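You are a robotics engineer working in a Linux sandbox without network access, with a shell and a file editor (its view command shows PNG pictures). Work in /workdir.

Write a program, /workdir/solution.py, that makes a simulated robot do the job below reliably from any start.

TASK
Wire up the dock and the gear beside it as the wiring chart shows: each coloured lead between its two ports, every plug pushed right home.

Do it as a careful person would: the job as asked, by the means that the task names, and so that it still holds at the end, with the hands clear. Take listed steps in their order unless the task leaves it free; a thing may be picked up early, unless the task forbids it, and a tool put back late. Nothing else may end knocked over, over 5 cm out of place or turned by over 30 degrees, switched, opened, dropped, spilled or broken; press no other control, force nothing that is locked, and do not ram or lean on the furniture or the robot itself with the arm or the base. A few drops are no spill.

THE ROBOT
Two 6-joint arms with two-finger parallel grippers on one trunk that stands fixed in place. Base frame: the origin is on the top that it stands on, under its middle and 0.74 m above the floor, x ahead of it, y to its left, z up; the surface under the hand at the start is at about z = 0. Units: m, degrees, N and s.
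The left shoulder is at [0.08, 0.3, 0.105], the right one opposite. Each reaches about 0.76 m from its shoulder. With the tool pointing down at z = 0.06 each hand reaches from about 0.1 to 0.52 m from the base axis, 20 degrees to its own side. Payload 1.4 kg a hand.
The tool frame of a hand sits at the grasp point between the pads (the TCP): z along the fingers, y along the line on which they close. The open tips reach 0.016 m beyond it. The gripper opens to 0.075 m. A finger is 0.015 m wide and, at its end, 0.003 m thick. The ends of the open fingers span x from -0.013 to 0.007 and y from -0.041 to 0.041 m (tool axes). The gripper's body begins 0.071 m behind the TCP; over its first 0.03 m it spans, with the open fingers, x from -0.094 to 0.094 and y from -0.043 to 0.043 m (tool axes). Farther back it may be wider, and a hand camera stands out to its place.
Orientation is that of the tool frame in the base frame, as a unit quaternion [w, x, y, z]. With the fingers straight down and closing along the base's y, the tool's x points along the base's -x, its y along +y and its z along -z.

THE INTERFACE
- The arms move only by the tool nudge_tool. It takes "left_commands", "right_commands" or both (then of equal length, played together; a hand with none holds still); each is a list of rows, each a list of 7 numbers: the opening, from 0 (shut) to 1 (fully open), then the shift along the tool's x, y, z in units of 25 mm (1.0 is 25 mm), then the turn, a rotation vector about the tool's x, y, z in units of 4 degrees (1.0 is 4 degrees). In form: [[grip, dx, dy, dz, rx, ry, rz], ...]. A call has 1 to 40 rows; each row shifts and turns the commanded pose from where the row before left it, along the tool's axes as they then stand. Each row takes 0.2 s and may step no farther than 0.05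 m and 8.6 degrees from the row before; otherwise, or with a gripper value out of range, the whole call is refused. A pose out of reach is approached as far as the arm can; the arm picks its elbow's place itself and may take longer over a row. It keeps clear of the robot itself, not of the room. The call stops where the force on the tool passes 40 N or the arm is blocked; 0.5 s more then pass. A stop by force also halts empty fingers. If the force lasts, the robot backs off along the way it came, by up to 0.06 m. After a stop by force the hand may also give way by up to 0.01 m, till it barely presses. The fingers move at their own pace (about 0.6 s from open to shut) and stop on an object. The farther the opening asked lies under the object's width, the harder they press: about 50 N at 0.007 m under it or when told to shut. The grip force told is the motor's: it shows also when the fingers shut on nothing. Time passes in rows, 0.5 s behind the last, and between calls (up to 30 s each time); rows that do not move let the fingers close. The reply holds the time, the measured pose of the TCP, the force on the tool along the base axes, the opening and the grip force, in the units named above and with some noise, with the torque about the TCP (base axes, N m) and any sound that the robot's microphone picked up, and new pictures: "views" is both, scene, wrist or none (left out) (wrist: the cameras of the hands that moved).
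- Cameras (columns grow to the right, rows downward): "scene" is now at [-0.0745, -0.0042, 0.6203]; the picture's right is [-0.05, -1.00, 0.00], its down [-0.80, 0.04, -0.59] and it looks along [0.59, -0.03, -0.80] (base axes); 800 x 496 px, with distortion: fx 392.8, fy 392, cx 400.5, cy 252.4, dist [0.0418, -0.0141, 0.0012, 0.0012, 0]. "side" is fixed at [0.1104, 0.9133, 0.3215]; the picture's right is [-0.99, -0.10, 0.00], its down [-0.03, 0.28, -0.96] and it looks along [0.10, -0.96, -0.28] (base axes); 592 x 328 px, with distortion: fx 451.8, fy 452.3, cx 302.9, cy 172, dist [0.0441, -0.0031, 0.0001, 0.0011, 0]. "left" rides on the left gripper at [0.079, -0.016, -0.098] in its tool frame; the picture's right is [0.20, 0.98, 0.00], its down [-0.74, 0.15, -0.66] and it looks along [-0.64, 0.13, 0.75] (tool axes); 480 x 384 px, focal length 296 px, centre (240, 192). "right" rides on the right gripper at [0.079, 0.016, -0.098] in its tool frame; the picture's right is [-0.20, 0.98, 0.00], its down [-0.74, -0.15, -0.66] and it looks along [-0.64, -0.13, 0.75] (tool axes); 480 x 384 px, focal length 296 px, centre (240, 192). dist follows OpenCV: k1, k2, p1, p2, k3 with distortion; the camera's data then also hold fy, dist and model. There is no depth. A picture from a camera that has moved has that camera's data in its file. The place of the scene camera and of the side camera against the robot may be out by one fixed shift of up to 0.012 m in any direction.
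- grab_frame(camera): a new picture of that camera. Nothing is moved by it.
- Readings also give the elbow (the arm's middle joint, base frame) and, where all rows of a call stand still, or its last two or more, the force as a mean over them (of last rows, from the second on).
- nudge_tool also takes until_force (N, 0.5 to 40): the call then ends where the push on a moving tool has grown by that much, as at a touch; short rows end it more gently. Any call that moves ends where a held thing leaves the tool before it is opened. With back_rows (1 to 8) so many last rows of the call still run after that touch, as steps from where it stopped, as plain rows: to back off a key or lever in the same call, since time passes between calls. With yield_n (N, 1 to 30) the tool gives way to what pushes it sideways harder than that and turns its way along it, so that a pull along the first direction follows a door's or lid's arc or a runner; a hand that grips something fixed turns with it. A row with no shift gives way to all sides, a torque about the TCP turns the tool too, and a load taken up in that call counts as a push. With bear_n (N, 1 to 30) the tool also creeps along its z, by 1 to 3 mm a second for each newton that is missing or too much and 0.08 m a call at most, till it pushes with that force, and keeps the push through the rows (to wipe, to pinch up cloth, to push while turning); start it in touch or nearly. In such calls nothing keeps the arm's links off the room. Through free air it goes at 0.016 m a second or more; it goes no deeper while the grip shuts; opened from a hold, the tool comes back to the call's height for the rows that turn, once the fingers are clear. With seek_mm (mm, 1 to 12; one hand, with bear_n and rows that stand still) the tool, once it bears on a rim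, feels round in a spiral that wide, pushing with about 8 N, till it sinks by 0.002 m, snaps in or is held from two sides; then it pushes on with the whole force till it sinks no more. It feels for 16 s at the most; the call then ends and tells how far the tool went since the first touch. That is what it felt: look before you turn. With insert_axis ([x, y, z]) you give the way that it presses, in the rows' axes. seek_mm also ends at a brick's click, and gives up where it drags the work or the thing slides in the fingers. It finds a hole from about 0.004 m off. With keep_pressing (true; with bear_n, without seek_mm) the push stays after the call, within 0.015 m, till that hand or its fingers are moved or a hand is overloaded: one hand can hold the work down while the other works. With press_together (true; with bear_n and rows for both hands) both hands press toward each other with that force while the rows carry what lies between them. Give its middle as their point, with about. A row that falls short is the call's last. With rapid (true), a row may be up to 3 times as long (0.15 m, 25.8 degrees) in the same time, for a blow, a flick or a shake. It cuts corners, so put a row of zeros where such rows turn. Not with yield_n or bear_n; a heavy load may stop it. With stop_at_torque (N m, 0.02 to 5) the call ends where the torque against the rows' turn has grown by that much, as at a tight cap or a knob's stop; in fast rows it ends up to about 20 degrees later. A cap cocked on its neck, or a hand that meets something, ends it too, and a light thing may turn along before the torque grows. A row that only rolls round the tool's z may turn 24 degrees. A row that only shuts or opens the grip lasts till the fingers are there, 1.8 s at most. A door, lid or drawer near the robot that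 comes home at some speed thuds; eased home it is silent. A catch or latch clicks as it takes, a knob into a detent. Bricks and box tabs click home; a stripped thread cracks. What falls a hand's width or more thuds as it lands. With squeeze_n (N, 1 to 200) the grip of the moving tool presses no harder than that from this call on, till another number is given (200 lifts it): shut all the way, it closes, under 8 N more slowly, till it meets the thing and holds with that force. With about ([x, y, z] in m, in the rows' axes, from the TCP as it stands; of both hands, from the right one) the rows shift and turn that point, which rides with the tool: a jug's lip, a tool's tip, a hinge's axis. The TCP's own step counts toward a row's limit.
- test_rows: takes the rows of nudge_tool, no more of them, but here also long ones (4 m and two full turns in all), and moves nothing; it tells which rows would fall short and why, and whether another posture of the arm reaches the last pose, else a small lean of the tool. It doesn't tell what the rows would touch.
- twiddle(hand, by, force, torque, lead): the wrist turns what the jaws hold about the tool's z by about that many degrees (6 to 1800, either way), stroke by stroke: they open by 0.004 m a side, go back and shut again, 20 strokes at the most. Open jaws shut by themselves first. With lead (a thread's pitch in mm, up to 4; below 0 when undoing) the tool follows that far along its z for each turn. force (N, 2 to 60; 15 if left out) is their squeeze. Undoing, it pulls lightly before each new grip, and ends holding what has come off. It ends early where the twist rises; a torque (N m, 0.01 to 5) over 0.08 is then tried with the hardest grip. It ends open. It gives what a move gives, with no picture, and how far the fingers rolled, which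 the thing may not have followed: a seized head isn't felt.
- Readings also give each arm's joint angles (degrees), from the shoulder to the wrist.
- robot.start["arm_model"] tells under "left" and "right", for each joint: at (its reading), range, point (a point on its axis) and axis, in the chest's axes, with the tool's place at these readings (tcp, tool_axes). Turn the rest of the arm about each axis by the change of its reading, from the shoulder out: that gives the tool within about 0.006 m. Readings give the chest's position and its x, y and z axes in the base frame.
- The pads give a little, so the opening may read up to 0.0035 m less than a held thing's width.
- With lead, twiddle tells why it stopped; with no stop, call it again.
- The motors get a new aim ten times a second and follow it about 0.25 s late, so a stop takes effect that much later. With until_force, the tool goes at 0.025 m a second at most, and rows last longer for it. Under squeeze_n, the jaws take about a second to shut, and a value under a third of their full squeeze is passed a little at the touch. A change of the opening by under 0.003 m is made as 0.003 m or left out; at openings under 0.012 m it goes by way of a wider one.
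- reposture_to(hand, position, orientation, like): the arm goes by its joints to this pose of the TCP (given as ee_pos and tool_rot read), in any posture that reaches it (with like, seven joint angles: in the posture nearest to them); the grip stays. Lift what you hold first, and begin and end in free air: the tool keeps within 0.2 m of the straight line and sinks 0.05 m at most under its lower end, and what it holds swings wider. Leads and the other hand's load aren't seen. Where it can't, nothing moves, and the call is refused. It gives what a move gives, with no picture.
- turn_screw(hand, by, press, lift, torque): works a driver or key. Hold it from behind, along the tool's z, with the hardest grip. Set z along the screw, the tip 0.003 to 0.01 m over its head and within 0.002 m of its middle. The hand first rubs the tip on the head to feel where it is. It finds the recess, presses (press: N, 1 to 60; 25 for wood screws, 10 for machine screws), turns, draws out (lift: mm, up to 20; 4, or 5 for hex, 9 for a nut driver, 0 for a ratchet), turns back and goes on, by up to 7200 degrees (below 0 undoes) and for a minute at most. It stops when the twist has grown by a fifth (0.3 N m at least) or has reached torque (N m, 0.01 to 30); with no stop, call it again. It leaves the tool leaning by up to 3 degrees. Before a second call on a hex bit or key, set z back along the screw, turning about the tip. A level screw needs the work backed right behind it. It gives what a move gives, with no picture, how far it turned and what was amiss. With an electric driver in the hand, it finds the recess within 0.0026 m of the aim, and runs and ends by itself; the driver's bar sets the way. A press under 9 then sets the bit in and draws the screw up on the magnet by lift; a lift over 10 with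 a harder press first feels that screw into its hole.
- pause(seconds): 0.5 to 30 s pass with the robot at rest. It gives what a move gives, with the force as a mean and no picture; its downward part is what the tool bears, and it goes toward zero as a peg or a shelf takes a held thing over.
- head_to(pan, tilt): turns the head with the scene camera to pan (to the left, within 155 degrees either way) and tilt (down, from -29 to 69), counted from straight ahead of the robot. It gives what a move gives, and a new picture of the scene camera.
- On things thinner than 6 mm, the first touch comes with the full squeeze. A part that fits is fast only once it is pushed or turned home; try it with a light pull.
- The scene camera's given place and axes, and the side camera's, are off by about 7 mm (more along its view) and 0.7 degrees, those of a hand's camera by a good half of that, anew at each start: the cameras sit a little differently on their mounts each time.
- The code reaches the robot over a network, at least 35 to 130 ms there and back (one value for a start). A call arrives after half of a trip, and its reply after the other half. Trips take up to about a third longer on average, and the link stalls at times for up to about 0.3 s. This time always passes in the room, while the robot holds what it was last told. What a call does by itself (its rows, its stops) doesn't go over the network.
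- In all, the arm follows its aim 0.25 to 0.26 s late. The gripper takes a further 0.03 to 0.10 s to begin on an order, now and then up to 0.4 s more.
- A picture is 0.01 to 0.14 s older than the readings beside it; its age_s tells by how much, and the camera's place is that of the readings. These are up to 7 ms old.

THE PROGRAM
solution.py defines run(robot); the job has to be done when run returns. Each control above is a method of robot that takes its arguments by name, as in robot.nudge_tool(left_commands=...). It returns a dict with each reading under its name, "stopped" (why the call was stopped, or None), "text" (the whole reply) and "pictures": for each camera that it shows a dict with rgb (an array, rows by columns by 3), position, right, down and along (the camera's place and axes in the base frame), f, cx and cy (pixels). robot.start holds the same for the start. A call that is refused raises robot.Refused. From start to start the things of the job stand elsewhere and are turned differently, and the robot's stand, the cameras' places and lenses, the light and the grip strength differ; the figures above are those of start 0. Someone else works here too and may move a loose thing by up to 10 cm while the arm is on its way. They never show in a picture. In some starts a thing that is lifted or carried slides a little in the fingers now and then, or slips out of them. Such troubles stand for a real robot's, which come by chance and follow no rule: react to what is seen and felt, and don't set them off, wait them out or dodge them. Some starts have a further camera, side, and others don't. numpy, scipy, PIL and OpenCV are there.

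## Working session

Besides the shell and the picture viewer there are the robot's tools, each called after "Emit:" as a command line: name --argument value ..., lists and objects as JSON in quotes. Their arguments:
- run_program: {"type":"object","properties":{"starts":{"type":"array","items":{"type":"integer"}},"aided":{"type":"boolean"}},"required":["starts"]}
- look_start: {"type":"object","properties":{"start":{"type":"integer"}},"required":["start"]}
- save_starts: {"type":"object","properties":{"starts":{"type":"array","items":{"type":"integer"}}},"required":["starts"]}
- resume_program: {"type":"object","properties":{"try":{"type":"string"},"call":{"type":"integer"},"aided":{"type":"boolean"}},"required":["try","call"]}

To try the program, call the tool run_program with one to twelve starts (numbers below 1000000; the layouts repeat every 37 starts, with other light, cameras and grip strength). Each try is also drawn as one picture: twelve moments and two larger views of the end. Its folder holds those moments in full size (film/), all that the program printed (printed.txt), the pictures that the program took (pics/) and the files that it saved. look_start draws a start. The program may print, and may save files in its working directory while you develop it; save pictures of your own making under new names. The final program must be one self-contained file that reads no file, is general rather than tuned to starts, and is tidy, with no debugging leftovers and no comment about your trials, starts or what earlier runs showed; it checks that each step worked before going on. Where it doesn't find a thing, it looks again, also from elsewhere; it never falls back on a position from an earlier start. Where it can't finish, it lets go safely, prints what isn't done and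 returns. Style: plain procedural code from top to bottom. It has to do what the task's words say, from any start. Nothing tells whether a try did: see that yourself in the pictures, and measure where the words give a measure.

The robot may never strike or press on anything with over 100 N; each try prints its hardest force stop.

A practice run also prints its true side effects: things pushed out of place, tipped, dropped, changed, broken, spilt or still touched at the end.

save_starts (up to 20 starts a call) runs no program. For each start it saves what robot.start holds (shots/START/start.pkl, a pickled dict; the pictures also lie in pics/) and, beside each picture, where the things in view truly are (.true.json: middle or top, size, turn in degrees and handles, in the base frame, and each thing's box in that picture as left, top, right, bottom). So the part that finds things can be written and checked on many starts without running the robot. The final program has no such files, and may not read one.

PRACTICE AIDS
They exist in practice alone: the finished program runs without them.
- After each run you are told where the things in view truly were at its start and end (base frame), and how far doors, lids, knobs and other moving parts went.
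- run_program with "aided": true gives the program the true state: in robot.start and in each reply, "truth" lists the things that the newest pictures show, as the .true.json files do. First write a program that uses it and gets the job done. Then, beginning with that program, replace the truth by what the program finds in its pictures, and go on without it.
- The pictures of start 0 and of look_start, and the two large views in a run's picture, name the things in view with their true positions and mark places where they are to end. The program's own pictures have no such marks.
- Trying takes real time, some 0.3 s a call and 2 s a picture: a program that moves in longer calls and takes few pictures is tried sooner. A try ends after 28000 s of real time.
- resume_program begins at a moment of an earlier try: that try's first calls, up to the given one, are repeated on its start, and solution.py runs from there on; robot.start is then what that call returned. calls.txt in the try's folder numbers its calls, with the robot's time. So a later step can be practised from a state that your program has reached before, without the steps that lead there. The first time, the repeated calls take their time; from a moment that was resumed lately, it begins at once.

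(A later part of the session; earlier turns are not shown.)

```bash
cd /workdir; cat src/m_take.py src/o_run.py src/p_main.py
```

```text
# ---------------------------------------------------------------- taking and moving loose plugs

def hand_view(hand, centre, reach):
    pic, C = S['pic'][hand], camera(hand)
    hidden = finger_mask(hand) | solid_mask(pic, C, [HANDS[hand == 'left']])
    return make_view(pic, C, hidden, centre[:2] - reach, centre[:2] + reach, .001)


def in_sight(eye, place):
    """True if no device stands between the eye and this place."""
    ray = np.linspace(eye, place, 30)[:22, None]
    return not ((ray > BOXES[:, :3] - .006) & (ray < BOXES[:, 3:] + .006)).all(2).any()


def look_at(hand, place, yaw, variant=0, lift=0.):
    """Takes a picture of this place of the desk from close above, if possible along the heading yaw."""
    bearing = heading(place - S['arm'][hand]['points'][0])
    yaw, lift = bearing + np.clip(wrap(yaw - bearing), -95, 95), max(lift, .016 if S['home'] and place[0] > -.15 else 0)
    turns = np.roll([yaw, (yaw + bearing) / 2, bearing, 0, bearing + 50, bearing - 50], -variant).tolist()
    stances = ((10, .02, .05), (0, .01, .05), (15, .05, .07), (25, .075, .075), (-15, -.01, .065), (40, .11, .085))
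    for aside in (0, .04, .08):
        for (tilt, ahead, z), turn in product(stances, turns + [bearing + 90, bearing - 90] * (aside > 0)):
            aim = apply(frame([place[0], place[1], z + lift], about(2, bearing)), [aside, 0, 0])
            T = frame(aim, about(2, turn)) @ frame([-ahead, 0, 0], tool_rot(0, tilt))
            C = T @ S['mount'][hand]
            u, v = project(S['pic'][hand], C, place)[0]
            shown = in_sight(C[:3, 3], place) and (not aside or 50 < u < 430 and 40 < v < 200)
            if shown and travel(hand, reachable(hand, T, OPEN, .013), OPEN, look=True):
                return hand_view(hand, place, .12 + lift)
    return None


def look_closely(hand, plug):
    """The plug as the hand's camera shows it from close by, or None if it isn't there."""
    least = .4 if plug.get('sure', 0) > .7 else .5
    for variant in (0, 1, 2):
        place = middle(plug['P'])
        view = look_at(hand, place, heading(plug['P'][:, 0]), variant)
        found = find_plugs(view, plug['colour']) if view else []
        if found:
            plug = {**plug, **max(found, key=lambda seen: min(seen['sure'], .7) - 6 * np.linalg.norm(middle(seen['P']) - place))}
            if np.linalg.norm(middle(plug['P']) - place) < .035 and plug['sure'] > least:
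                return plug
        elif variant:
            break
    S['absent'].append((plug['colour'], place))
    return None


def let_go(hand, width, rise=.03):
    """Opens the fingers to this width and lifts them off."""
    S['load'].pop(hand, None)
    follow(hand, [], width, hold=3)
    slide(hand, over(tool(hand), rise))


def shut_at(hand, T):
    """Comes the last bit down to T, eases off if the fingertips lean on the desk, and shuts them; gives the width of what they hold."""
    creep(hand, T, hold=1)
    if force(hand)[2] > 15:
        follow(hand, [(S['aim'][hand] + S['q'][hand]) / 2])
    follow(hand, [], 0, hold=5)
    return opening(hand)


def take(hand, T, width):
    """Comes down to T with the fingers open to this width and shuts them; gives the width of what they hold."""
    if not travel(hand, joints_for(hand, over(T)), width, hold=1):
        return None
    return shut_at(hand, T if slide(hand, over(T, .006), hold=2, step=.012) else tool(hand))


def fits(width, size):
    return width is not None and -.0023 < width - size < .0006


def fast_ends(colour):
    """Where the lead's cord leaves a plug that is in."""
    return [np.array([-.04, PORTS[port][3]]) for port in S['home'].intersection(S['wiring'][colour])]


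def bare_places(colour, view, near, beside_own=False, reach=.28):
    """Bare spots of the desk within the reach of the lead's cord, from the nearest on."""
    spots = bare_spots(view, .022, colour if beside_own else None)
    spots = spots[(spots[:, 0] < -.08) & (spots[:, 0] > -.33) & (spots[:, 1] < .5)]
    spots = spots[cdist(spots, [S['arm'][hand]['points'][0, :2] for hand in HANDS]).min(1) > .18]
    for end in fast_ends(colour):
        spots = spots[np.linalg.norm(spots - end, axis=1) < reach]
    while len(spots):
        spot = spots[np.argmin(np.linalg.norm(spots - near[:2], axis=1))]
        spots = spots[np.linalg.norm(spots - spot, axis=1) > .03]
        yield spot


def put_away(hand, port, view):
    """Lays down the plug meant for this port if the hand still holds it, in the open if it can get there, and notes where to look for it."""
    colour = colour_of(port)
    ends = np.r_[FINGER[0], apply(S['load'][hand], [[.012, 0, -.003], [0, 0, -.007], [-.028, 0, -.007]])]
    R = tool_rot(heading(tool(hand)[:, 1]) - 90, 38)
    if opening(hand) > .001:
        for spot in islice(bare_places(colour, view, np.array([-.17, tool(hand)[1, 3]])), 30):
            T = frame([*spot, .002 - (ends @ R[2]).min()], R)
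            if can_grip(hand, T, .025) and travel(hand, joints_for(hand, over(T))):
                slide(hand, T, until_force=15)
                break
        else:
            slide(hand, shifted(tool(hand), dz=.012 - apply(tool(hand), ends)[:, 2].min()), until_force=15)
    P = tool(hand) @ S['load'][hand]
    S['laid'] = dict(colour=colour, ports=[port], P=lying(middle(P), heading(P[:, 0]), plug_size(colour)))
    let_go(hand, .028)


def carry(hand, P, T, width, goal):
    """Grips the plug at T and sets it on the desk at goal, still held; true if that worked."""
    held, there = take(hand, T, width), goal @ inv(P) @ T
    if held is not None and held > .008:
        S['load'][hand] = inv(T) @ P
        if slide(hand, over(T, .025)) and travel(hand, joints_for(hand, over(there, .025))):
            return slide(hand, there, hold=1, until_force=25) and opening(hand) > .008
        slide(hand, shifted(tool(hand), dz=T[2, 3] + .002 - tool(hand)[2, 3]))
    return False


def regrip_plan(hand, plug, view, crossed, crowded):
    """A grip from above, a better pose for the plug on the desk, and the direct plan from there; None if there are none."""
    colour, P, size = plug['colour'], plug['P'], plug_size(plug['colour'])
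    grips = [(T, width) for T, width in islice(lifting_grips(hand, P, size, .005 if crowded else .0012), 8) if T[:3, 1] @ P[:3, 1] > 0]
    if grips and any(serves(hand, port) for port in plug['ports']):
        spots = list(islice(bare_places(colour, view, apply(P, [.06, 0, 0]) if crossed else middle(P), True), 25))
        for spot in [middle(P)] * int(P[0, 3] < -.06 and not crossed and not crowded) + spots:
            for angle in sorted(range(-90, 91, 18), key=lambda angle: abs(wrap(angle - heading(P[:, 0])))):
                goal = lying(spot, angle, size)
                for plan in direct_plans(plug, goal, [hand]):
                    for T, width in grips:
                        if can_grip(hand, goal @ inv(P) @ T, width):
                            return T, width, goal, plan
    return None


def take_in_two_grips(hand, plug, T, width, goal, plan):
    """Moves the plug to goal, and changes the grip there with the fingers loosely round it, since its cord would swing it back."""
    if not carry(hand, plug['P'], T, width, goal):
        return None
    follow(hand, [], opening(hand) + .004, hold=2)
    slide(hand, shifted(plan['T'], dz=.002), hold=2)
    return shut_at(hand, plan['T'])


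def better_poses(plug, view, tries):
    """Poses nearer to the plug's port, each with the pose halfway there and the pose that it must be possible to take it from.
    They turn it the way that uncurls its cord: right ahead, or only a little if the cord swings it back; any way round as a last resort.
    A plug that its twisted cord holds on edge goes to either side of its mate in turn, where the cord takes another shape."""
    colour, place, size = plug['colour'], middle(plug['P'])[:2], plug_size(plug['colour'])
    port = min(plug['ports'], key=lambda port: abs(PORTS[port][3] - place[1]))
    side = 45 if port == S['wiring'][colour][0] else -45
    start = wrap(heading(plug['P'][:, 0]) - side) + side
    ahead, little = sorted(range(-90, 91, 30), key=abs), start - np.sign(start) * np.array([40, 20, 0])
    near = np.array([-.17, PORTS[port][3]])
    for end in fast_ends(colour) if abs(roll_of(plug['P'])) > 50 else ():
        near = end + [-.08, (.06, -.06, .16, -.16)[tries % 4]]
    for angles, uncurl in [(ahead, True), (little, True)][::(-1) ** tries] + [(ahead, False)]:
        for spot, angle in product(islice(bare_places(colour, view, near, reach=.38), tries // 2, 80), angles):
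            goal = lying(spot, angle, size)
            if all(np.linalg.norm(apply(goal, [-.094, 0, 0])[:2] - end) < .31 for end in fast_ends(colour)):
                halfway = lying((place + spot) / 2, (start + angle) / 2, size) if uncurl else goal
                yield goal, halfway, goal if angles is ahead else lying(spot, start, size)


def pass_on(hand, plug, view, tries):
    """Lays the plug where a hand that serves its port can take it; gives its new pose, or None. One that stands on edge is tipped over."""
    size, roll = plug_size(plug['colour']), abs(roll_of(plug['P']))
    P = lying(middle(plug['P']), heading(plug['P'][:, 0]), size)
    tip_over = frame([0, 0, .008], about(0, 45 * (-1) ** (tries + tries // 4))) if roll > 50 else np.eye(4)
    grips = list(islice(lifting_grips(hand, P, size), 6))
    for goal, halfway, settled in better_poses(plug, view, tries) if grips else ():
        for T, width in grips:
            if joints_for(hand, over(halfway @ inv(P) @ T)) is not None and can_grip(hand, goal @ tip_over @ inv(P) @ T, width):
                if min(steps_needed(other, plug, settled) for other in HANDS) > (settled is not goal):
                    break
                done = carry(hand, P, T, width, goal @ tip_over)
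                let_go(hand, width)
                return goal if done else None
    return None


def pinches(hand, plug, behind):
    """Grips on a free stretch of the cord, if possible this far behind the body's front, with that piece's pose and distance from the plug's middle."""
    cord, marks, colour = plug['cord'], plug['marks'], plug['colour']
    zone = np.array([(x, y, 0) for x in np.arange(-.021, -.006, .002) for y in np.arange(-.01, .0101, .002)])
    others, options = [other for other in COLOURS if other != colour], []
    for n in range(1, len(cord) - 1):
        piece = lying(cord[n], heading(cord[n - 1] - cord[n + 1]), CORD)
        alike = covered(plug['view'], apply(piece, zone), [colour]) * (abs(zone[:, 1]) > .005)
        beside, above = (covered(plug['view'], apply(piece, zone + [0, 0, z]), others) for z in (0, .014))
        if marks[n - 1:n + 1].min() > .2 and np.maximum(beside, alike).mean() < .08:
            awkward = 300 * max(0, cord[n, 0] + .03) - 12 * min(marks[n], .5) + 30 * (.046 + .008 * n < behind) + 10 * (above.mean() > .08)
            options.append((n + awkward, n, piece))
    for _, n, piece in sorted(options):
        for T, width in islice(lifting_grips(hand, piece, CORD, -.001), 3):
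            yield T, width, piece, .032 + .008 * n


def pinch_cord(hand, T, width):
    """Shuts the fingertips on the cord at T, pressed to the desk the more the hand leans; true if they hold it."""
    for deeper in .005 * abs(T[2, 1]) + np.array([0, .003]):
        held = take(hand, shifted(T, dz=-deeper), width)
        if held is None or held > .0012:
            return held is not None
        let_go(hand, width)
    S['empty pinches'].append(T[:2, 3])
    return False


def drag_ways(hand, plug, view, crossed_at):
    """Pinches with a shift that draws the plug to a bare spot and leaves the cord slack, and whether that shift crosses another lead.
    Those come first that don't cross one, that pull along the cord, and whose upright, wide grip is the likeliest to catch it."""
    colour, place, ways = plug['colour'], middle(plug['P'])[:2], []
    spots = islice(bare_places(colour, view, apply(plug['P'], [-.08 - crossed_at, 0, 0]), True), 40)
    spots = [spot for spot in spots if np.linalg.norm(spot - place) > .045]
    for (n, (T, width, piece, trail)), (m, spot) in product(enumerate(islice(pinches(hand, plug, crossed_at + .014), 24)), enumerate(spots)):
        pinch, slack = middle(piece)[:2], plug.get('length', CORD_LENGTH) - trail
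        shift = spot + (spot - place) * trail / np.linalg.norm(spot - place) - pinch
        if all(np.linalg.norm(pinch + shift - end) <= max(slack, np.linalg.norm(pinch - end)) for end in fast_ends(colour)):
            path = np.c_[pinch + np.linspace(0, 1, 120)[:, None] * shift, np.full(120, .004)]
            snags = bool(covered(view, path, [other for other in COLOURS if other != colour]).max() > .5)
            bend = abs(wrap(heading(shift) - heading(-piece[:, 0])))
            doubt = 150 * T[2, 1] ** 2 + 12 * (width < .013) + 25 * sum(np.linalg.norm(T[:2, 3] - tried) < .015 for tried in S['empty pinches'])
            goal = lying(spot, heading(place - spot), plug_size(colour))
            ways.append((2 * n + m + 60 * snags + max(0, bend - 70) / 2 + doubt, T, width, shift, snags, goal))
    return [way[1:] for way in sorted(ways, key=lambda way: way[0])]


def drag_cord(hand, plug, view, crossed_at=0, must=True):
    """Pinches the cord behind the plug and draws the plug out into the open; gives where the plug should then lie, or None.
    It passes over other leads only if it must."""
    for T, width, shift, snags, goal in drag_ways(hand, plug, view, crossed_at):
        there, lift = shifted(T, *shift), .025 if snags else .01
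        if (must or not snags) and can_grip(hand, there, width) and reachable(hand, over(shifted(T, *shift / 2), lift), width, .001) is not None:
            done = pinch_cord(hand, T, width) and slide(hand, over(T, lift)) and slide(hand, over(there, lift), step=.015)
            let_go(hand, .02)
            return goal if done else plug['P']
    return None


# ---------------------------------------------------------------- the job
# S['misses'] lists the tries that failed, each by the lead's colour, the place and the hand.
# S['absent'] lists the colours and places where a close look showed no plug.
# S['empty pinches'] lists the places where a pinch caught no cord.
# S['laid'] is the plug that had to be laid down last.

def misses(colour):
    return [miss for miss in S['misses'] if miss[0] == colour]


def best_hand(plug):
    """The hand that can plug it in directly, or else after a change of grip, or else one that can at least move it."""
    colour, P = plug['colour'], plug['P']

    def effort(hand):
        steps = (0, .15, .4, .8)[steps_needed(hand, plug, P)]
        reach = np.linalg.norm((P[:3, 3] - S['arm'][hand]['points'][0])[:2])
        across = min(abs(PORTS[port][3] - S['arm'][hand]['points'][0, 1]) for port in plug['ports'])
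        failed = sum(miss[2] == hand for miss in misses(colour))
        return steps + .3 * abs(reach - .27) + 3 * max(0, reach - .48) + .4 * across + .1 * failed ** 2
    return min(HANDS, key=effort)


def pick_up(plug, view):
    """Gets the plug into a hand, ready for its port, after moving it to a handier place if need be; gives that plan, or None."""
    size, drags, fumble = plug_size(plug['colour']), 0, None
    passes = len(misses(plug['colour']))
    for _ in range(7):
        hand = S['last hand'] = best_hand(plug)
        park(HANDS[hand == 'left'])
        plug = look_closely(hand, plug)
        if plug is None:
            return None
        backs, crowd = [back for back in crossings(plug) if back < .07], crowding(plug)
        plug['P'] = rolled_pose(plug, fumble) if fumble else plug['P']
        crossed, crowded, rolled = bool(backs), crowd > 25, abs(roll_of(plug['P'])) > 1
        blocked, fumble = min(backs, default=1) < .04 or crowd > 130 or fumble is not None and not rolled, None
        P = drag_cord(hand, plug, view, max(backs + [0]), blocked) if (crossed or blocked) and drags < 2 else None
        if P is not None:
            plug, drags = dict(plug, P=P), drags + 1
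            continue
        P, plan = plug['P'], next(direct_plans(plug, plug['P'], [hand]), None)
        steps = regrip_plan(hand, plug, view, crossed, crowded) if (crossed or crowded or not plan) and not rolled else None
        if steps:
            held, (P, plan) = take_in_two_grips(hand, plug, *steps), steps[2:]
        elif plan:
            held = take(hand, plan['T'], plan['width'])
        else:
            P, passes = pass_on(hand, plug, view, passes), passes + 1
            P = drag_cord(hand, plug, view) if P is None else P
            if P is None:
                return None
            plug = dict(plug, P=P)
            continue
        if fits(held, size[1]):
            S['load'][hand] = gripped(tool(hand), P)
            slide(hand, over(plan['T'], .04))
            return plan
        let_go(hand, plan['width'])
        plug = dict(plug, P=lying(middle(P if held else plug['P']), heading((P if held else plug['P'])[:, 0]), size))
        fumble = 0 if held is None else held if held > .008 else None
    return None


def wire(plug, view):
    """Gets one plug into a free port of its lead; true if it went in."""
    plan = pick_up(plug, view)
    if plan is None:
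        return False
    hand, port = plan['hand'], plan['port']
    if plug_in(hand, plug['colour'], port):
        leave_plug(hand, port)
    else:
        lost = opening(hand) < .008
        put_away(hand, port, view)
        if not lost:
            return False
    check_port(port, view)
    return port in S['home']


def ports_for(plug, plugs):
    """The ports that this plug may go to: of two plugs side by side the left one takes the left port, or the cord would loop.
    If the lead's other plug doesn't show, it may lie on a side that is hidden."""
    ports, P, view = free_ports(plug['colour']), plug['P'], plug['view']
    mates = [inv(P) @ other['P'] for other in plugs if other['colour'] == plug['colour'] and other is not plug and other['sure'] > .5]
    sides = [M[1, 3] for M in mates if M[0, 0] > .3 and np.linalg.norm(M[:2, 3]) < .16][:1]
    if not mates:
        sides = [y for y in (-.053, .053) if sample(view['hidden'], project(view['pic'], view['C'], apply(P, [-.014, y, 0]))).all()]
    return [ports[int(sides[0] > 0)]] if len(sides) == 1 and len(ports) == 2 else ports


def noted(notes, plug):
    return sum(note[0] == plug['colour'] and np.linalg.norm(note[1] - middle(plug['P'])) < .025 for note in notes)


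def choose_plug(view):
    """The plug to do next: of a lead that is begun, or one close to the fronts, or one whose lead will not come to lie on other plugs."""
    plugs = [plug for colour in COLOURS if free_ports(colour) for plug in find_plugs(view, colour)[:len(free_ports(colour)) + 1]]
    plugs = [plug for plug in plugs if plug['sure'] > .45]
    for plug in plugs:
        plug['ports'] = ports_for(plug, plugs)

    def rank(plug):
        colour, place = plug['colour'], middle(plug['P'])
        left, right = (PORTS[port][3] for port in S['wiring'][colour])
        x, y = np.reshape([middle(other['P'])[:2] for other in plugs if other['colour'] != colour and other['sure'] > .5], (-1, 2)).T
        buried = .1 * (right - .02 < y) * (y < left + .02) * (x > -.25) + .25 * (np.minimum(abs(y - left), abs(y - right)) < .06) * (x > -.11)
        failed = .06 * len(misses(colour)) + .3 * (noted(S['misses'], plug) // 2 + noted(S['absent'], plug))
        urgent = .3 * (len(free_ports(colour)) == 1) + .3 * (place[0] > -.05 and place[1] < .2 and plug['sure'] > .6) + .1 * place[0]
        return failed + buried.sum() - urgent + .25 * (left + right) + .02 * len(plug['ports']) + max(0, .6 - plug['sure']) * 2
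    return min([plug for plug in plugs if noted(S['absent'], plug) < (4 if plug['sure'] > .7 else 2)], key=rank, default=None)


def hand_near(place):
    hand = min(HANDS, key=lambda hand: abs(np.linalg.norm(place[:2] - S['arm'][hand]['points'][0, :2]) - .28))
    park(HANDS[hand == 'left'])
    return hand


def cord_in_view(view, colour, near, ahead, steps):
    """The cord that runs in this direction from near this point on, as far as it can be seen."""
    traces = []
    for x, y in product((.038, .023), np.linspace(-.012, .012, 7)):
        cord, marks = trace_cord(view, colour, frame(np.r_[near, 0], about(2, heading(-ahead))) @ frame([x, y, 0]), steps)
        clear = (marks > .15) & ~sample(view['hidden'], project(view['pic'], view['C'], np.insert(cord, 2, .003, axis=1)))
        seen = np.r_[0, np.flatnonzero(clear[1:] & clear[:-1]) + 1]
        end = seen[np.r_[np.diff(seen) > 7, True].argmax()] + 1
        traces.append((cord[:end], marks[:end]))
    return max(traces, key=lambda trace: trace[1].sum())


def cord_carried_on(view, colour, cord, spots):
    """The cord with the stretch added that shows among these spots beyond a place where other leads hide it."""
    spots = spots[(np.linalg.norm(spots - cord[-1], axis=1) < .045) & (cdist(spots, cord).min(1) > .015)]
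    traces = [cord_in_view(view, colour, spot, spot - cord[-1], 60 - len(cord)) for spot in spots[::len(spots) // 8 + 1]]
    traces = [(more, marks) for more, marks in traces if marks.sum() > 4 and cdist(more, cord).min() > .008]
    more = max(traces, key=lambda trace: trace[1].sum(), default=[cord[:0]])[0]
    return np.r_[cord, more]


def cord_from_afar(view, colour, plug):
    """The lead's cord as the scene camera shows it, running toward this plug or else toward a loose end, and the length that lies before it."""
    if plug:
        cord = cord_in_view(plug['view'], colour, apply(plug['P'], [-.038, 0, 0])[:2], -plug['P'][:2, 0], 30)[0]
        if len(cord) > 13:
            return cord[::-1], CORD_LENGTH - .032 - .008 * len(cord)
    spots = view['low'] + np.argwhere(desk_map(view, colour) * view['seen'] > .6) * view['cell']
    for port in S['home'].intersection(S['wiring'][colour]):
        eye, rear = view['C'][:3, 3], apply(port_pose(port), [-.038, 0, 0])
        cord = cord_in_view(view, colour, (eye + (rear - eye) * eye[2] / (eye[2] - rear[2]))[:2], np.array([-1, 0]), 52)[0]
        return cord_carried_on(view, colour, cord, spots), 0
    traces = [cord_in_view(view, colour, spot, way, 40) for spot in spots[::len(spots) // 8 + 1] for way in np.r_[np.eye(2), -np.eye(2)]]
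    return sorted(traces, key=lambda trace: -trace[1].sum())[len(misses(colour)) % 3][0] if traces else [], 0


def follow_lead(colour, stuck=None):
    """Follows the cord to a loose end. If no plug shows there, or one that is stuck, draws that end out. Gives the plug to go for, or None."""
    view = desk_view(0)
    far, before = cord_from_afar(view, colour, stuck)
    for n in range(len(far) - 8, 5, -6):
        hand = hand_near(far[n])
        close = look_at(hand, np.r_[far[n], 0], heading(far[n] - far[n - 2]), 0, .02)
        if close is None:
            continue
        for plug in find_plugs(close, colour):
            if plug['sure'] > .5 and not noted(S['absent'] + S['misses'], plug):
                return plug
        cord, marks = cord_in_view(close, colour, far[n - 4], far[n - 2] - far[n - 4], 18)
        if len(cord) > 5:
            end = dict(colour=colour, P=lying(2 * cord[-1] - cord[-4], heading(cord[-1] - cord[-4]), plug_size(colour)), view=close)
            length = min(before + .008 * (n - 4 + len(cord)), CORD_LENGTH)
            P = drag_cord(hand, dict(end, cord=cord[::-1], marks=marks[::-1], length=length), view, .04)
            if P is not None:
                return dict(end, P=P)
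    return None


def search_desk(colour, view):
    """Looks over the desk with the hands' cameras for a plug that the scene camera can't make out, the likeliest places first."""
    shown = desk_map(view, colour) * view['seen']
    chance = cv2.GaussianBlur(shown, (0, 0), .006 / view['cell']) + .12 * (1 - view['seen'])
    places = view['low'] + np.moveaxis(np.indices(chance.shape), 0, 2) * view['cell']
    chance[(places[..., 0] > -.04) | (places[..., 0] < -.38) | (abs(places[..., 1]) > .56)] = -1
    while chance.max() >= 0:
        place = places[np.unravel_index(chance.argmax(), chance.shape)]
        chance[np.linalg.norm(places - place, axis=2) < .12] = -1
        hand = hand_near(place)
        close = look_at(hand, np.r_[place, 0], 0, len(S['misses']), .04)
        for plug in find_plugs(close, colour) if close else ():
            found = plug['sure'] > .45 and noted(S['absent'], plug) < 2 and look_closely(hand, plug)
            if found:
                return found
    return None


def next_plug(view, variant):
    """The plug to go for: one that was just laid down, or the best one in view, or else one that a search turns up.
    A plug that can't be taken, or that shows only from afar, is sought by way of its cord."""
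    laid, S['laid'] = S['laid'], None
    if laid and variant < 3:
        near = [plug for plug in find_plugs(view, laid['colour']) if plug['sure'] > .5 and np.linalg.norm(middle(plug['P']) - middle(laid['P'])) < .1]
        return dict(min(near, key=lambda plug: np.linalg.norm(middle(plug['P']) - middle(laid['P'])), default=laid), ports=laid['ports'])
    plug = choose_plug(view)
    stuck = plug and (noted(S['misses'], plug) > noted(S['absent'], plug) or plug['sure'] > .7 and noted(S['absent'], plug))
    if stuck and len(misses(plug['colour'])) % 2:
        found = follow_lead(plug['colour'], plug)
    elif plug is None and variant:
        colours = [colour for colour in COLOURS if free_ports(colour)]
        colour = colours[variant % len(colours)]
        afar = next((plug for plug in find_plugs(view, colour) if plug['sure'] > .55 and variant % 3 == 1), None)
        found = variant % 3 and follow_lead(colour, afar) or search_desk(colour, view)
    else:
        return plug
    return dict(found, ports=free_ports(found['colour'])) if found else plug


def wire_all(rounds=45, seconds=5400):
    S['misses'], S['absent'], S['empty pinches'], S['laid'], variant = [], [], [], None, 0
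    for _ in range(rounds):
        view = desk_view(variant)
        if S['popped'] or len(S['home']) == len(PORTS):
            check_ports(sorted(S['home']), view)
            if len(S['home']) == len(PORTS):
                return
            view = desk_view(variant)
        if S['reply']['time'] > seconds:
            return
        plug = next_plug(view, variant)
        if plug and wire(plug, view):
            S['misses'], variant = [miss for miss in S['misses'] if miss[0] != plug['colour']], 0
            continue
        if plug:
            S['misses'].append((plug['colour'], middle(plug['P']), S['last hand']))
        elif variant:
            check_ports(range(len(PORTS)), view)
        variant += 1


def run(robot):
    begin(robot)
    trouble = get_ready()
    if trouble:
        print('Nothing is wired:', trouble)
    else:
        wire_all()
        for port, (device, label, *_) in enumerate(PORTS):
            if port not in S['home']:
                print(f'Not done: the {colour_of(port)} lead is not in the {label} port of the {device}')
    for hand in HANDS:
        park(hand)
```

```bash
cd /workdir; awk '$2>590 && $2<1060 {printf "%s:%s%s ", $1,$2,substr($4,1,1)}' runs/082_start301/calls.txt; echo; ls runs/082_start301/pics | grep png | tr '\n' ' ' | sed 's/.png//g'; echo; cat src/x_dbg.py; cat dev/callno.py; cat src/t1.py; cat src/t11.py
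```

```text
446:590.5n 447:591.3n 448:592.4n 449:593.2n 450:595.5n 451:597.0n 452:599.0n 453:601.6n 454:602.5r 455:603.6h 456:607.4n 457:611.4n 458:612.8n 459:613.9n 460:615.8n 461:616.6n 462:617.9n 463:619.6n 464:620.7n 465:623.5n 466:624.6n 467:626.5n 468:628.4n 469:629.2n 470:634.0n 471:637.1n 472:640.5n 473:642.0n 474:643.0n 475:644.9n 476:645.9n 477:646.9n 478:649.1n 479:651.3n 480:652.2n 481:654.0n 482:656.1n 483:658.6n 484:660.2n 485:661.3n 486:663.1n 487:665.9n 488:666.9n 489:668.4n 490:670.8n 491:672.4n 492:673.6n 493:675.4n 494:676.3n 495:678.2n 496:680.0n 497:680.9n 498:682.6n 499:684.4n 500:686.0n 501:687.0n 502:688.9n 503:689.7n 504:691.6n 505:693.5n 506:694.3n 507:696.2n 508:698.3n 509:701.4n 510:704.0n 511:707.7n 512:708.5r 513:710.8n 514:711.6r 515:713.0h 516:716.8n 517:717.7r 518:720.0n 519:720.8r 520:722.1h 521:727.3n 522:728.2t 523:729.4n 524:731.1n 525:732.2n 526:734.0n 527:735.0n 528:738.0n 529:739.9n 530:740.8n 531:742.6n 532:748.0n 533:749.6n 534:750.7n 535:752.5n 536:753.4n 537:755.8n 538:757.3n 539:758.1n 540:763.2n 541:768.3n 542:771.5n 543:773.9n 544:774.7r 545:777.0n 546:777.8r 547:779.2h 548:781.9n 549:782.7r 550:786.0n 551:788.6n 552:790.2n 553:791.3n 554:793.2n 555:794.0n 556:797.7n 557:799.5n 558:800.4n 559:802.8n 560:804.8n 561:806.9n 562:809.7n 563:813.7n 564:814.6r 565:816.8n 566:817.7r 567:819.2h 568:821.8n 569:822.6r 570:823.8h 571:827.6n 572:829.9n 573:832.2n 574:833.8n 575:834.9n 576:836.5n 577:837.4n 578:839.2n 579:841.1n 580:841.9n 581:846.0n 582:846.8r 583:851.2n 584:853.7n 585:855.3n 586:856.6n 587:858.1n 588:859.2n 589:862.4n 590:863.3r 591:864.5n 592:866.3n 593:867.8n 594:868.8n 595:872.1n 596:872.9r 597:876.0n 598:876.9r 599:878.1h 600:881.8n 601:882.6r 602:886.1n 603:888.3n 604:889.9n 605:891.0n 606:892.9n 607:893.9n 608:896.6n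 609:897.5r 610:898.7n 611:900.2n 612:901.3n 613:902.2n 614:903.0n 615:904.7n 616:906.1n 617:907.5n 618:909.0n 619:910.1n 620:911.0n 621:911.8n 622:912.6n 623:913.7n 624:914.5n 625:915.4n 626:916.2n 627:917.0n 628:918.1n 629:918.9n 630:920.3n 631:921.5n 632:922.8n 633:924.2n 634:925.1n 635:926.7n 636:928.0n 637:929.3n 638:930.7n 639:931.9n 640:932.8n 641:933.8n 642:934.7n 643:935.8n 644:936.6n 645:937.9n 646:938.9n 647:939.8n 648:941.3n 649:942.8n 650:948.3n 651:949.2r 652:952.5n 653:955.5n 654:956.3r 655:957.4h 656:957.9t 657:958.0t 658:958.2t 659:958.3t 660:958.5t 661:958.7t 662:958.8t 663:959.0t 664:959.1t 665:959.3t 666:959.4t 667:959.5t 668:959.9t 669:963.3n 670:963.9t 671:964.1t 672:964.2t 673:964.4t 674:964.5t 675:964.7t 676:964.8t 677:965.0t 678:965.1t 679:965.2t 680:965.4t 681:965.5t 682:965.6t 683:965.8t 684:965.9t 685:966.1t 686:966.2t 687:966.4t 688:966.5t 689:966.6t 690:970.4n 691:972.1n 692:973.1n 693:975.0n 694:975.8n 695:978.5n 696:980.4n 697:982.7n 698:983.6n 699:989.5n 700:991.6n 701:993.2n 702:994.3n 703:996.1n 704:996.9n 705:998.4n 706:1000.2n 707:1001.3n 708:1003.5n 709:1004.6n 710:1006.4n 711:1007.5n 712:1011.4n 713:1012.2r 714:1013.7n 715:1015.2n 716:1016.1n 717:1016.9n 718:1018.4n 719:1019.3n 720:1020.1n 721:1021.7n 722:1021.9t 723:1022.0t 724:1023.6n 725:1025.5n 726:1027.0n 727:1027.8n 728:1031.3n 729:1032.2r 730:1034.5n 731:1035.4r 732:1036.7h 733:1039.5n 734:1040.4r 735:1043.5n 736:1045.3n 737:1046.9n 738:1048.0n 739:1049.8n 740:1050.7n 741:1051.8n 742:1053.6n 743:1054.8n 744:1057.1n 745:1059.0n 
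000_left 000_right 000_scene 000_side 008_scene 009_scene 010_left 011_left 012_left 014_left 015_left 016_left 018_left 047_right 049_right 050_right 051_right 053_right 080_scene 081_right 088_right 092_right 098_right 115_right 119_scene 120_right 127_right 131_right 136_right 153_right 156_scene 160_right 169_right 172_right 178_right 192_right 195_scene 207_right 216_right 219_right 225_right 238_right 242_scene 243_right 249_right 253_right 258_right 273_right 276_scene 277_left 283_left 286_left 292_left 306_left 309_scene 310_right 316_right 319_right 325_right 340_right 344_scene 345_right 351_right 354_right 360_right 376_left 380_scene 384_left 392_left 395_left 400_left 415_left 418_scene 437_left 471_left 475_left 480_left 494_left 497_scene 498_left 512_left 513_left 524_left 525_left 532_left 542_left 552_left 553_left 554_left 560_scene 565_scene 566_left 576_left 585_left 587_left 588_left 593_scene 596_left 606_left 607_left 608_left 613_scene 616_scene 617_left 618_left 629_right 635_right 646_scene 649_right 655_right 658_right 663_right 700_left 703_scene 717_left 747_left 760_left 764_left 767_left 781_scene 784_left 796_left 799_left 804_left 833_left 836_scene 837_left 838_left 839_left 840_left 841_left 842_left 845_right 846_right 847_right 848_right 849_right 850_right 


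import pickle, glob, time, sys
np.set_printoptions(precision=4, suppress=True, linewidth=170)
LOG = []
OUT = open('dbg.txt', 'w')
def say(*a): print(len(LOG) - 1 + S.get('call0', 0), *a, file=OUT, flush=True)
def slim(o):
    if isinstance(o, dict): return {k: slim(v) for k, v in o.items() if k not in ('rgb', 'maps', 'view', 'robot', 'reply', 'pic', 'hidden')}
    if isinstance(o, (list, tuple)): return type(o)(slim(v) for v in o)
    return o
_note = note
def note(reply):
    r = dict(reply); r['pictures'] = slim(reply['pictures'])
    r['state'] = pickle.dumps(slim({k: v for k, v in S.items() if k not in ('told', 'fixes')})); r['nfix'] = {h: len(f) for h, f in S['fixes'].items()}; r['aim'] = dict(S.get('aim', {})); LOG.append(r)
    for l in reply['text'].split('\n'):
        k = l.split(':')[0]
        if not (l == 'heard: snap' or k.startswith(('left_', 'right_', 'chest', 'head', 'time', 'picture')) or 'joints allow' in k or 'so far' in k): say('   >>', l[:300])
    return _note(reply)
def show(h, tag=''):
    T = tool(h); r = S['reply']; R = T[:3, :3]
    say(tag, 'p', (T[:3, 3] * 1000).round(1), 'tilt %.1f roll %.1f yaw %.1f' % tuple(np.degrees([np.arcsin(-R[2, 0]), np.arcsin(R[2, 1]), np.arctan2(-R[0, 1], R[1, 1])])), 'F', r[h + '_contact_force'], 'w', r[h + '_width'], r[h + '_gripper_force'])
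def done():
    pickle.dump(dict(log=LOG, S=slim(S)), open('log.pkl', 'wb'))
def restore(robot, *runs):
    Ds = [pickle.load(open(f + '/log.pkl', 'rb')) for run in runs for f in glob.glob(f'/workdir/runs/{run:03d}_*')]
    D, i = min(((D, i) for D in Ds for i in range(len(D['log']))), key=lambda c: abs(c[0]['log'][c[1]]['time'] - robot.start['time']) + sum(np.abs(np.subtract(c[0]['log'][c[1]][h + '_joint angles'], robot.start[h + '_joint angles'])).sum() for h in HANDS)); r = D['log'][i]
    S.update(snaps=0, stops=0, popped=False, snapped=set(), redone=set(), seat={}, refused={h: [] for h in HANDS}, misses=[], absent=[])
    S.update(D['S']); S.update(pickle.loads(r['state'])); S.update(robot=robot, pic={h: dict(f=296., cx=240., cy=192.) for h in HANDS}); S['call0'] = i + S.get('call0', 0)
    S['home'] = set(S['home'])
    S['fixes'] = {h: f[:r['nfix'][h]] for h, f in S['fixes'].items()}
    note(robot.start)
def desc(P):
    R = P[:3, :3]; return '%s yaw %.1f pitch %.1f roll %.1f' % ((P[:3, 3] * 1000).round(1), heading(R[:, 0]), np.degrees(np.arcsin(R[2, 0])), np.degrees(np.arcsin(R[2, 1])))
def tr(name='plug'):
    return [(t['centre'], t.get('yaw'), t.get('tilt')) for t in S['reply'].get('truth', []) if name in t['name']]
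import sys; sys.path.insert(0,'/workdir/dev')
from rl import *
import re
for a in sys.argv[1:]:
    run,i=a.split(':'); log=loadrun(run)[0]; t=log[int(i)]['time']
    d=glob.glob('/workdir/runs/%03d_start%s'%(int(run.split('_')[0]),run.split('_')[1]))[0]
    L=open(d+'/calls.txt').read().split('\n')
    print(a,t,[l[:90] for l in L if re.search(r'\b%.1f\b'%t,l)][:3])
_sf=sight_fingers
def sight_fingers(h):
    r=_sf(h); show(h,'fingers %s %s'%(r,[[round(float(x[0]),3) for x in s] for s in S['tip sightings'][h]])); return r
def run(robot):
    begin(robot)
    try:
        say(get_ready(), S['wiring'])
        for h in HANDS: say(h,len(S['fixes'][h]),len(S['touches'][h]),h in S['tips'] and S['tips'][h][2].ravel(),'\n',S['cal'][h])
    finally: done()
_fp=find_plugs
def find_plugs(view,colour,most=8):
    return [p for p in _fp(view,colour,most) if middle(p['P'])[0]>-.335 or (KEEP_SCENE and 'dist' in view['pic'])]
def run(robot):
    class R: start=pickle.load(open('/workdir/shots/266/start.pkl','rb'))
    begin(R); S['robot']=robot; note(robot.start); S['aim']=dict(S['q'])
    S['home']=set(range(12))-{6}; S['snapped']=set(S['home'])
    global check_ports
    check_ports=lambda *a:None
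    try:
        say(get_ready(), S['wiring'])
        wire_all(4); print(S['home'])
    finally: done()
KEEP_SCENE=True
```

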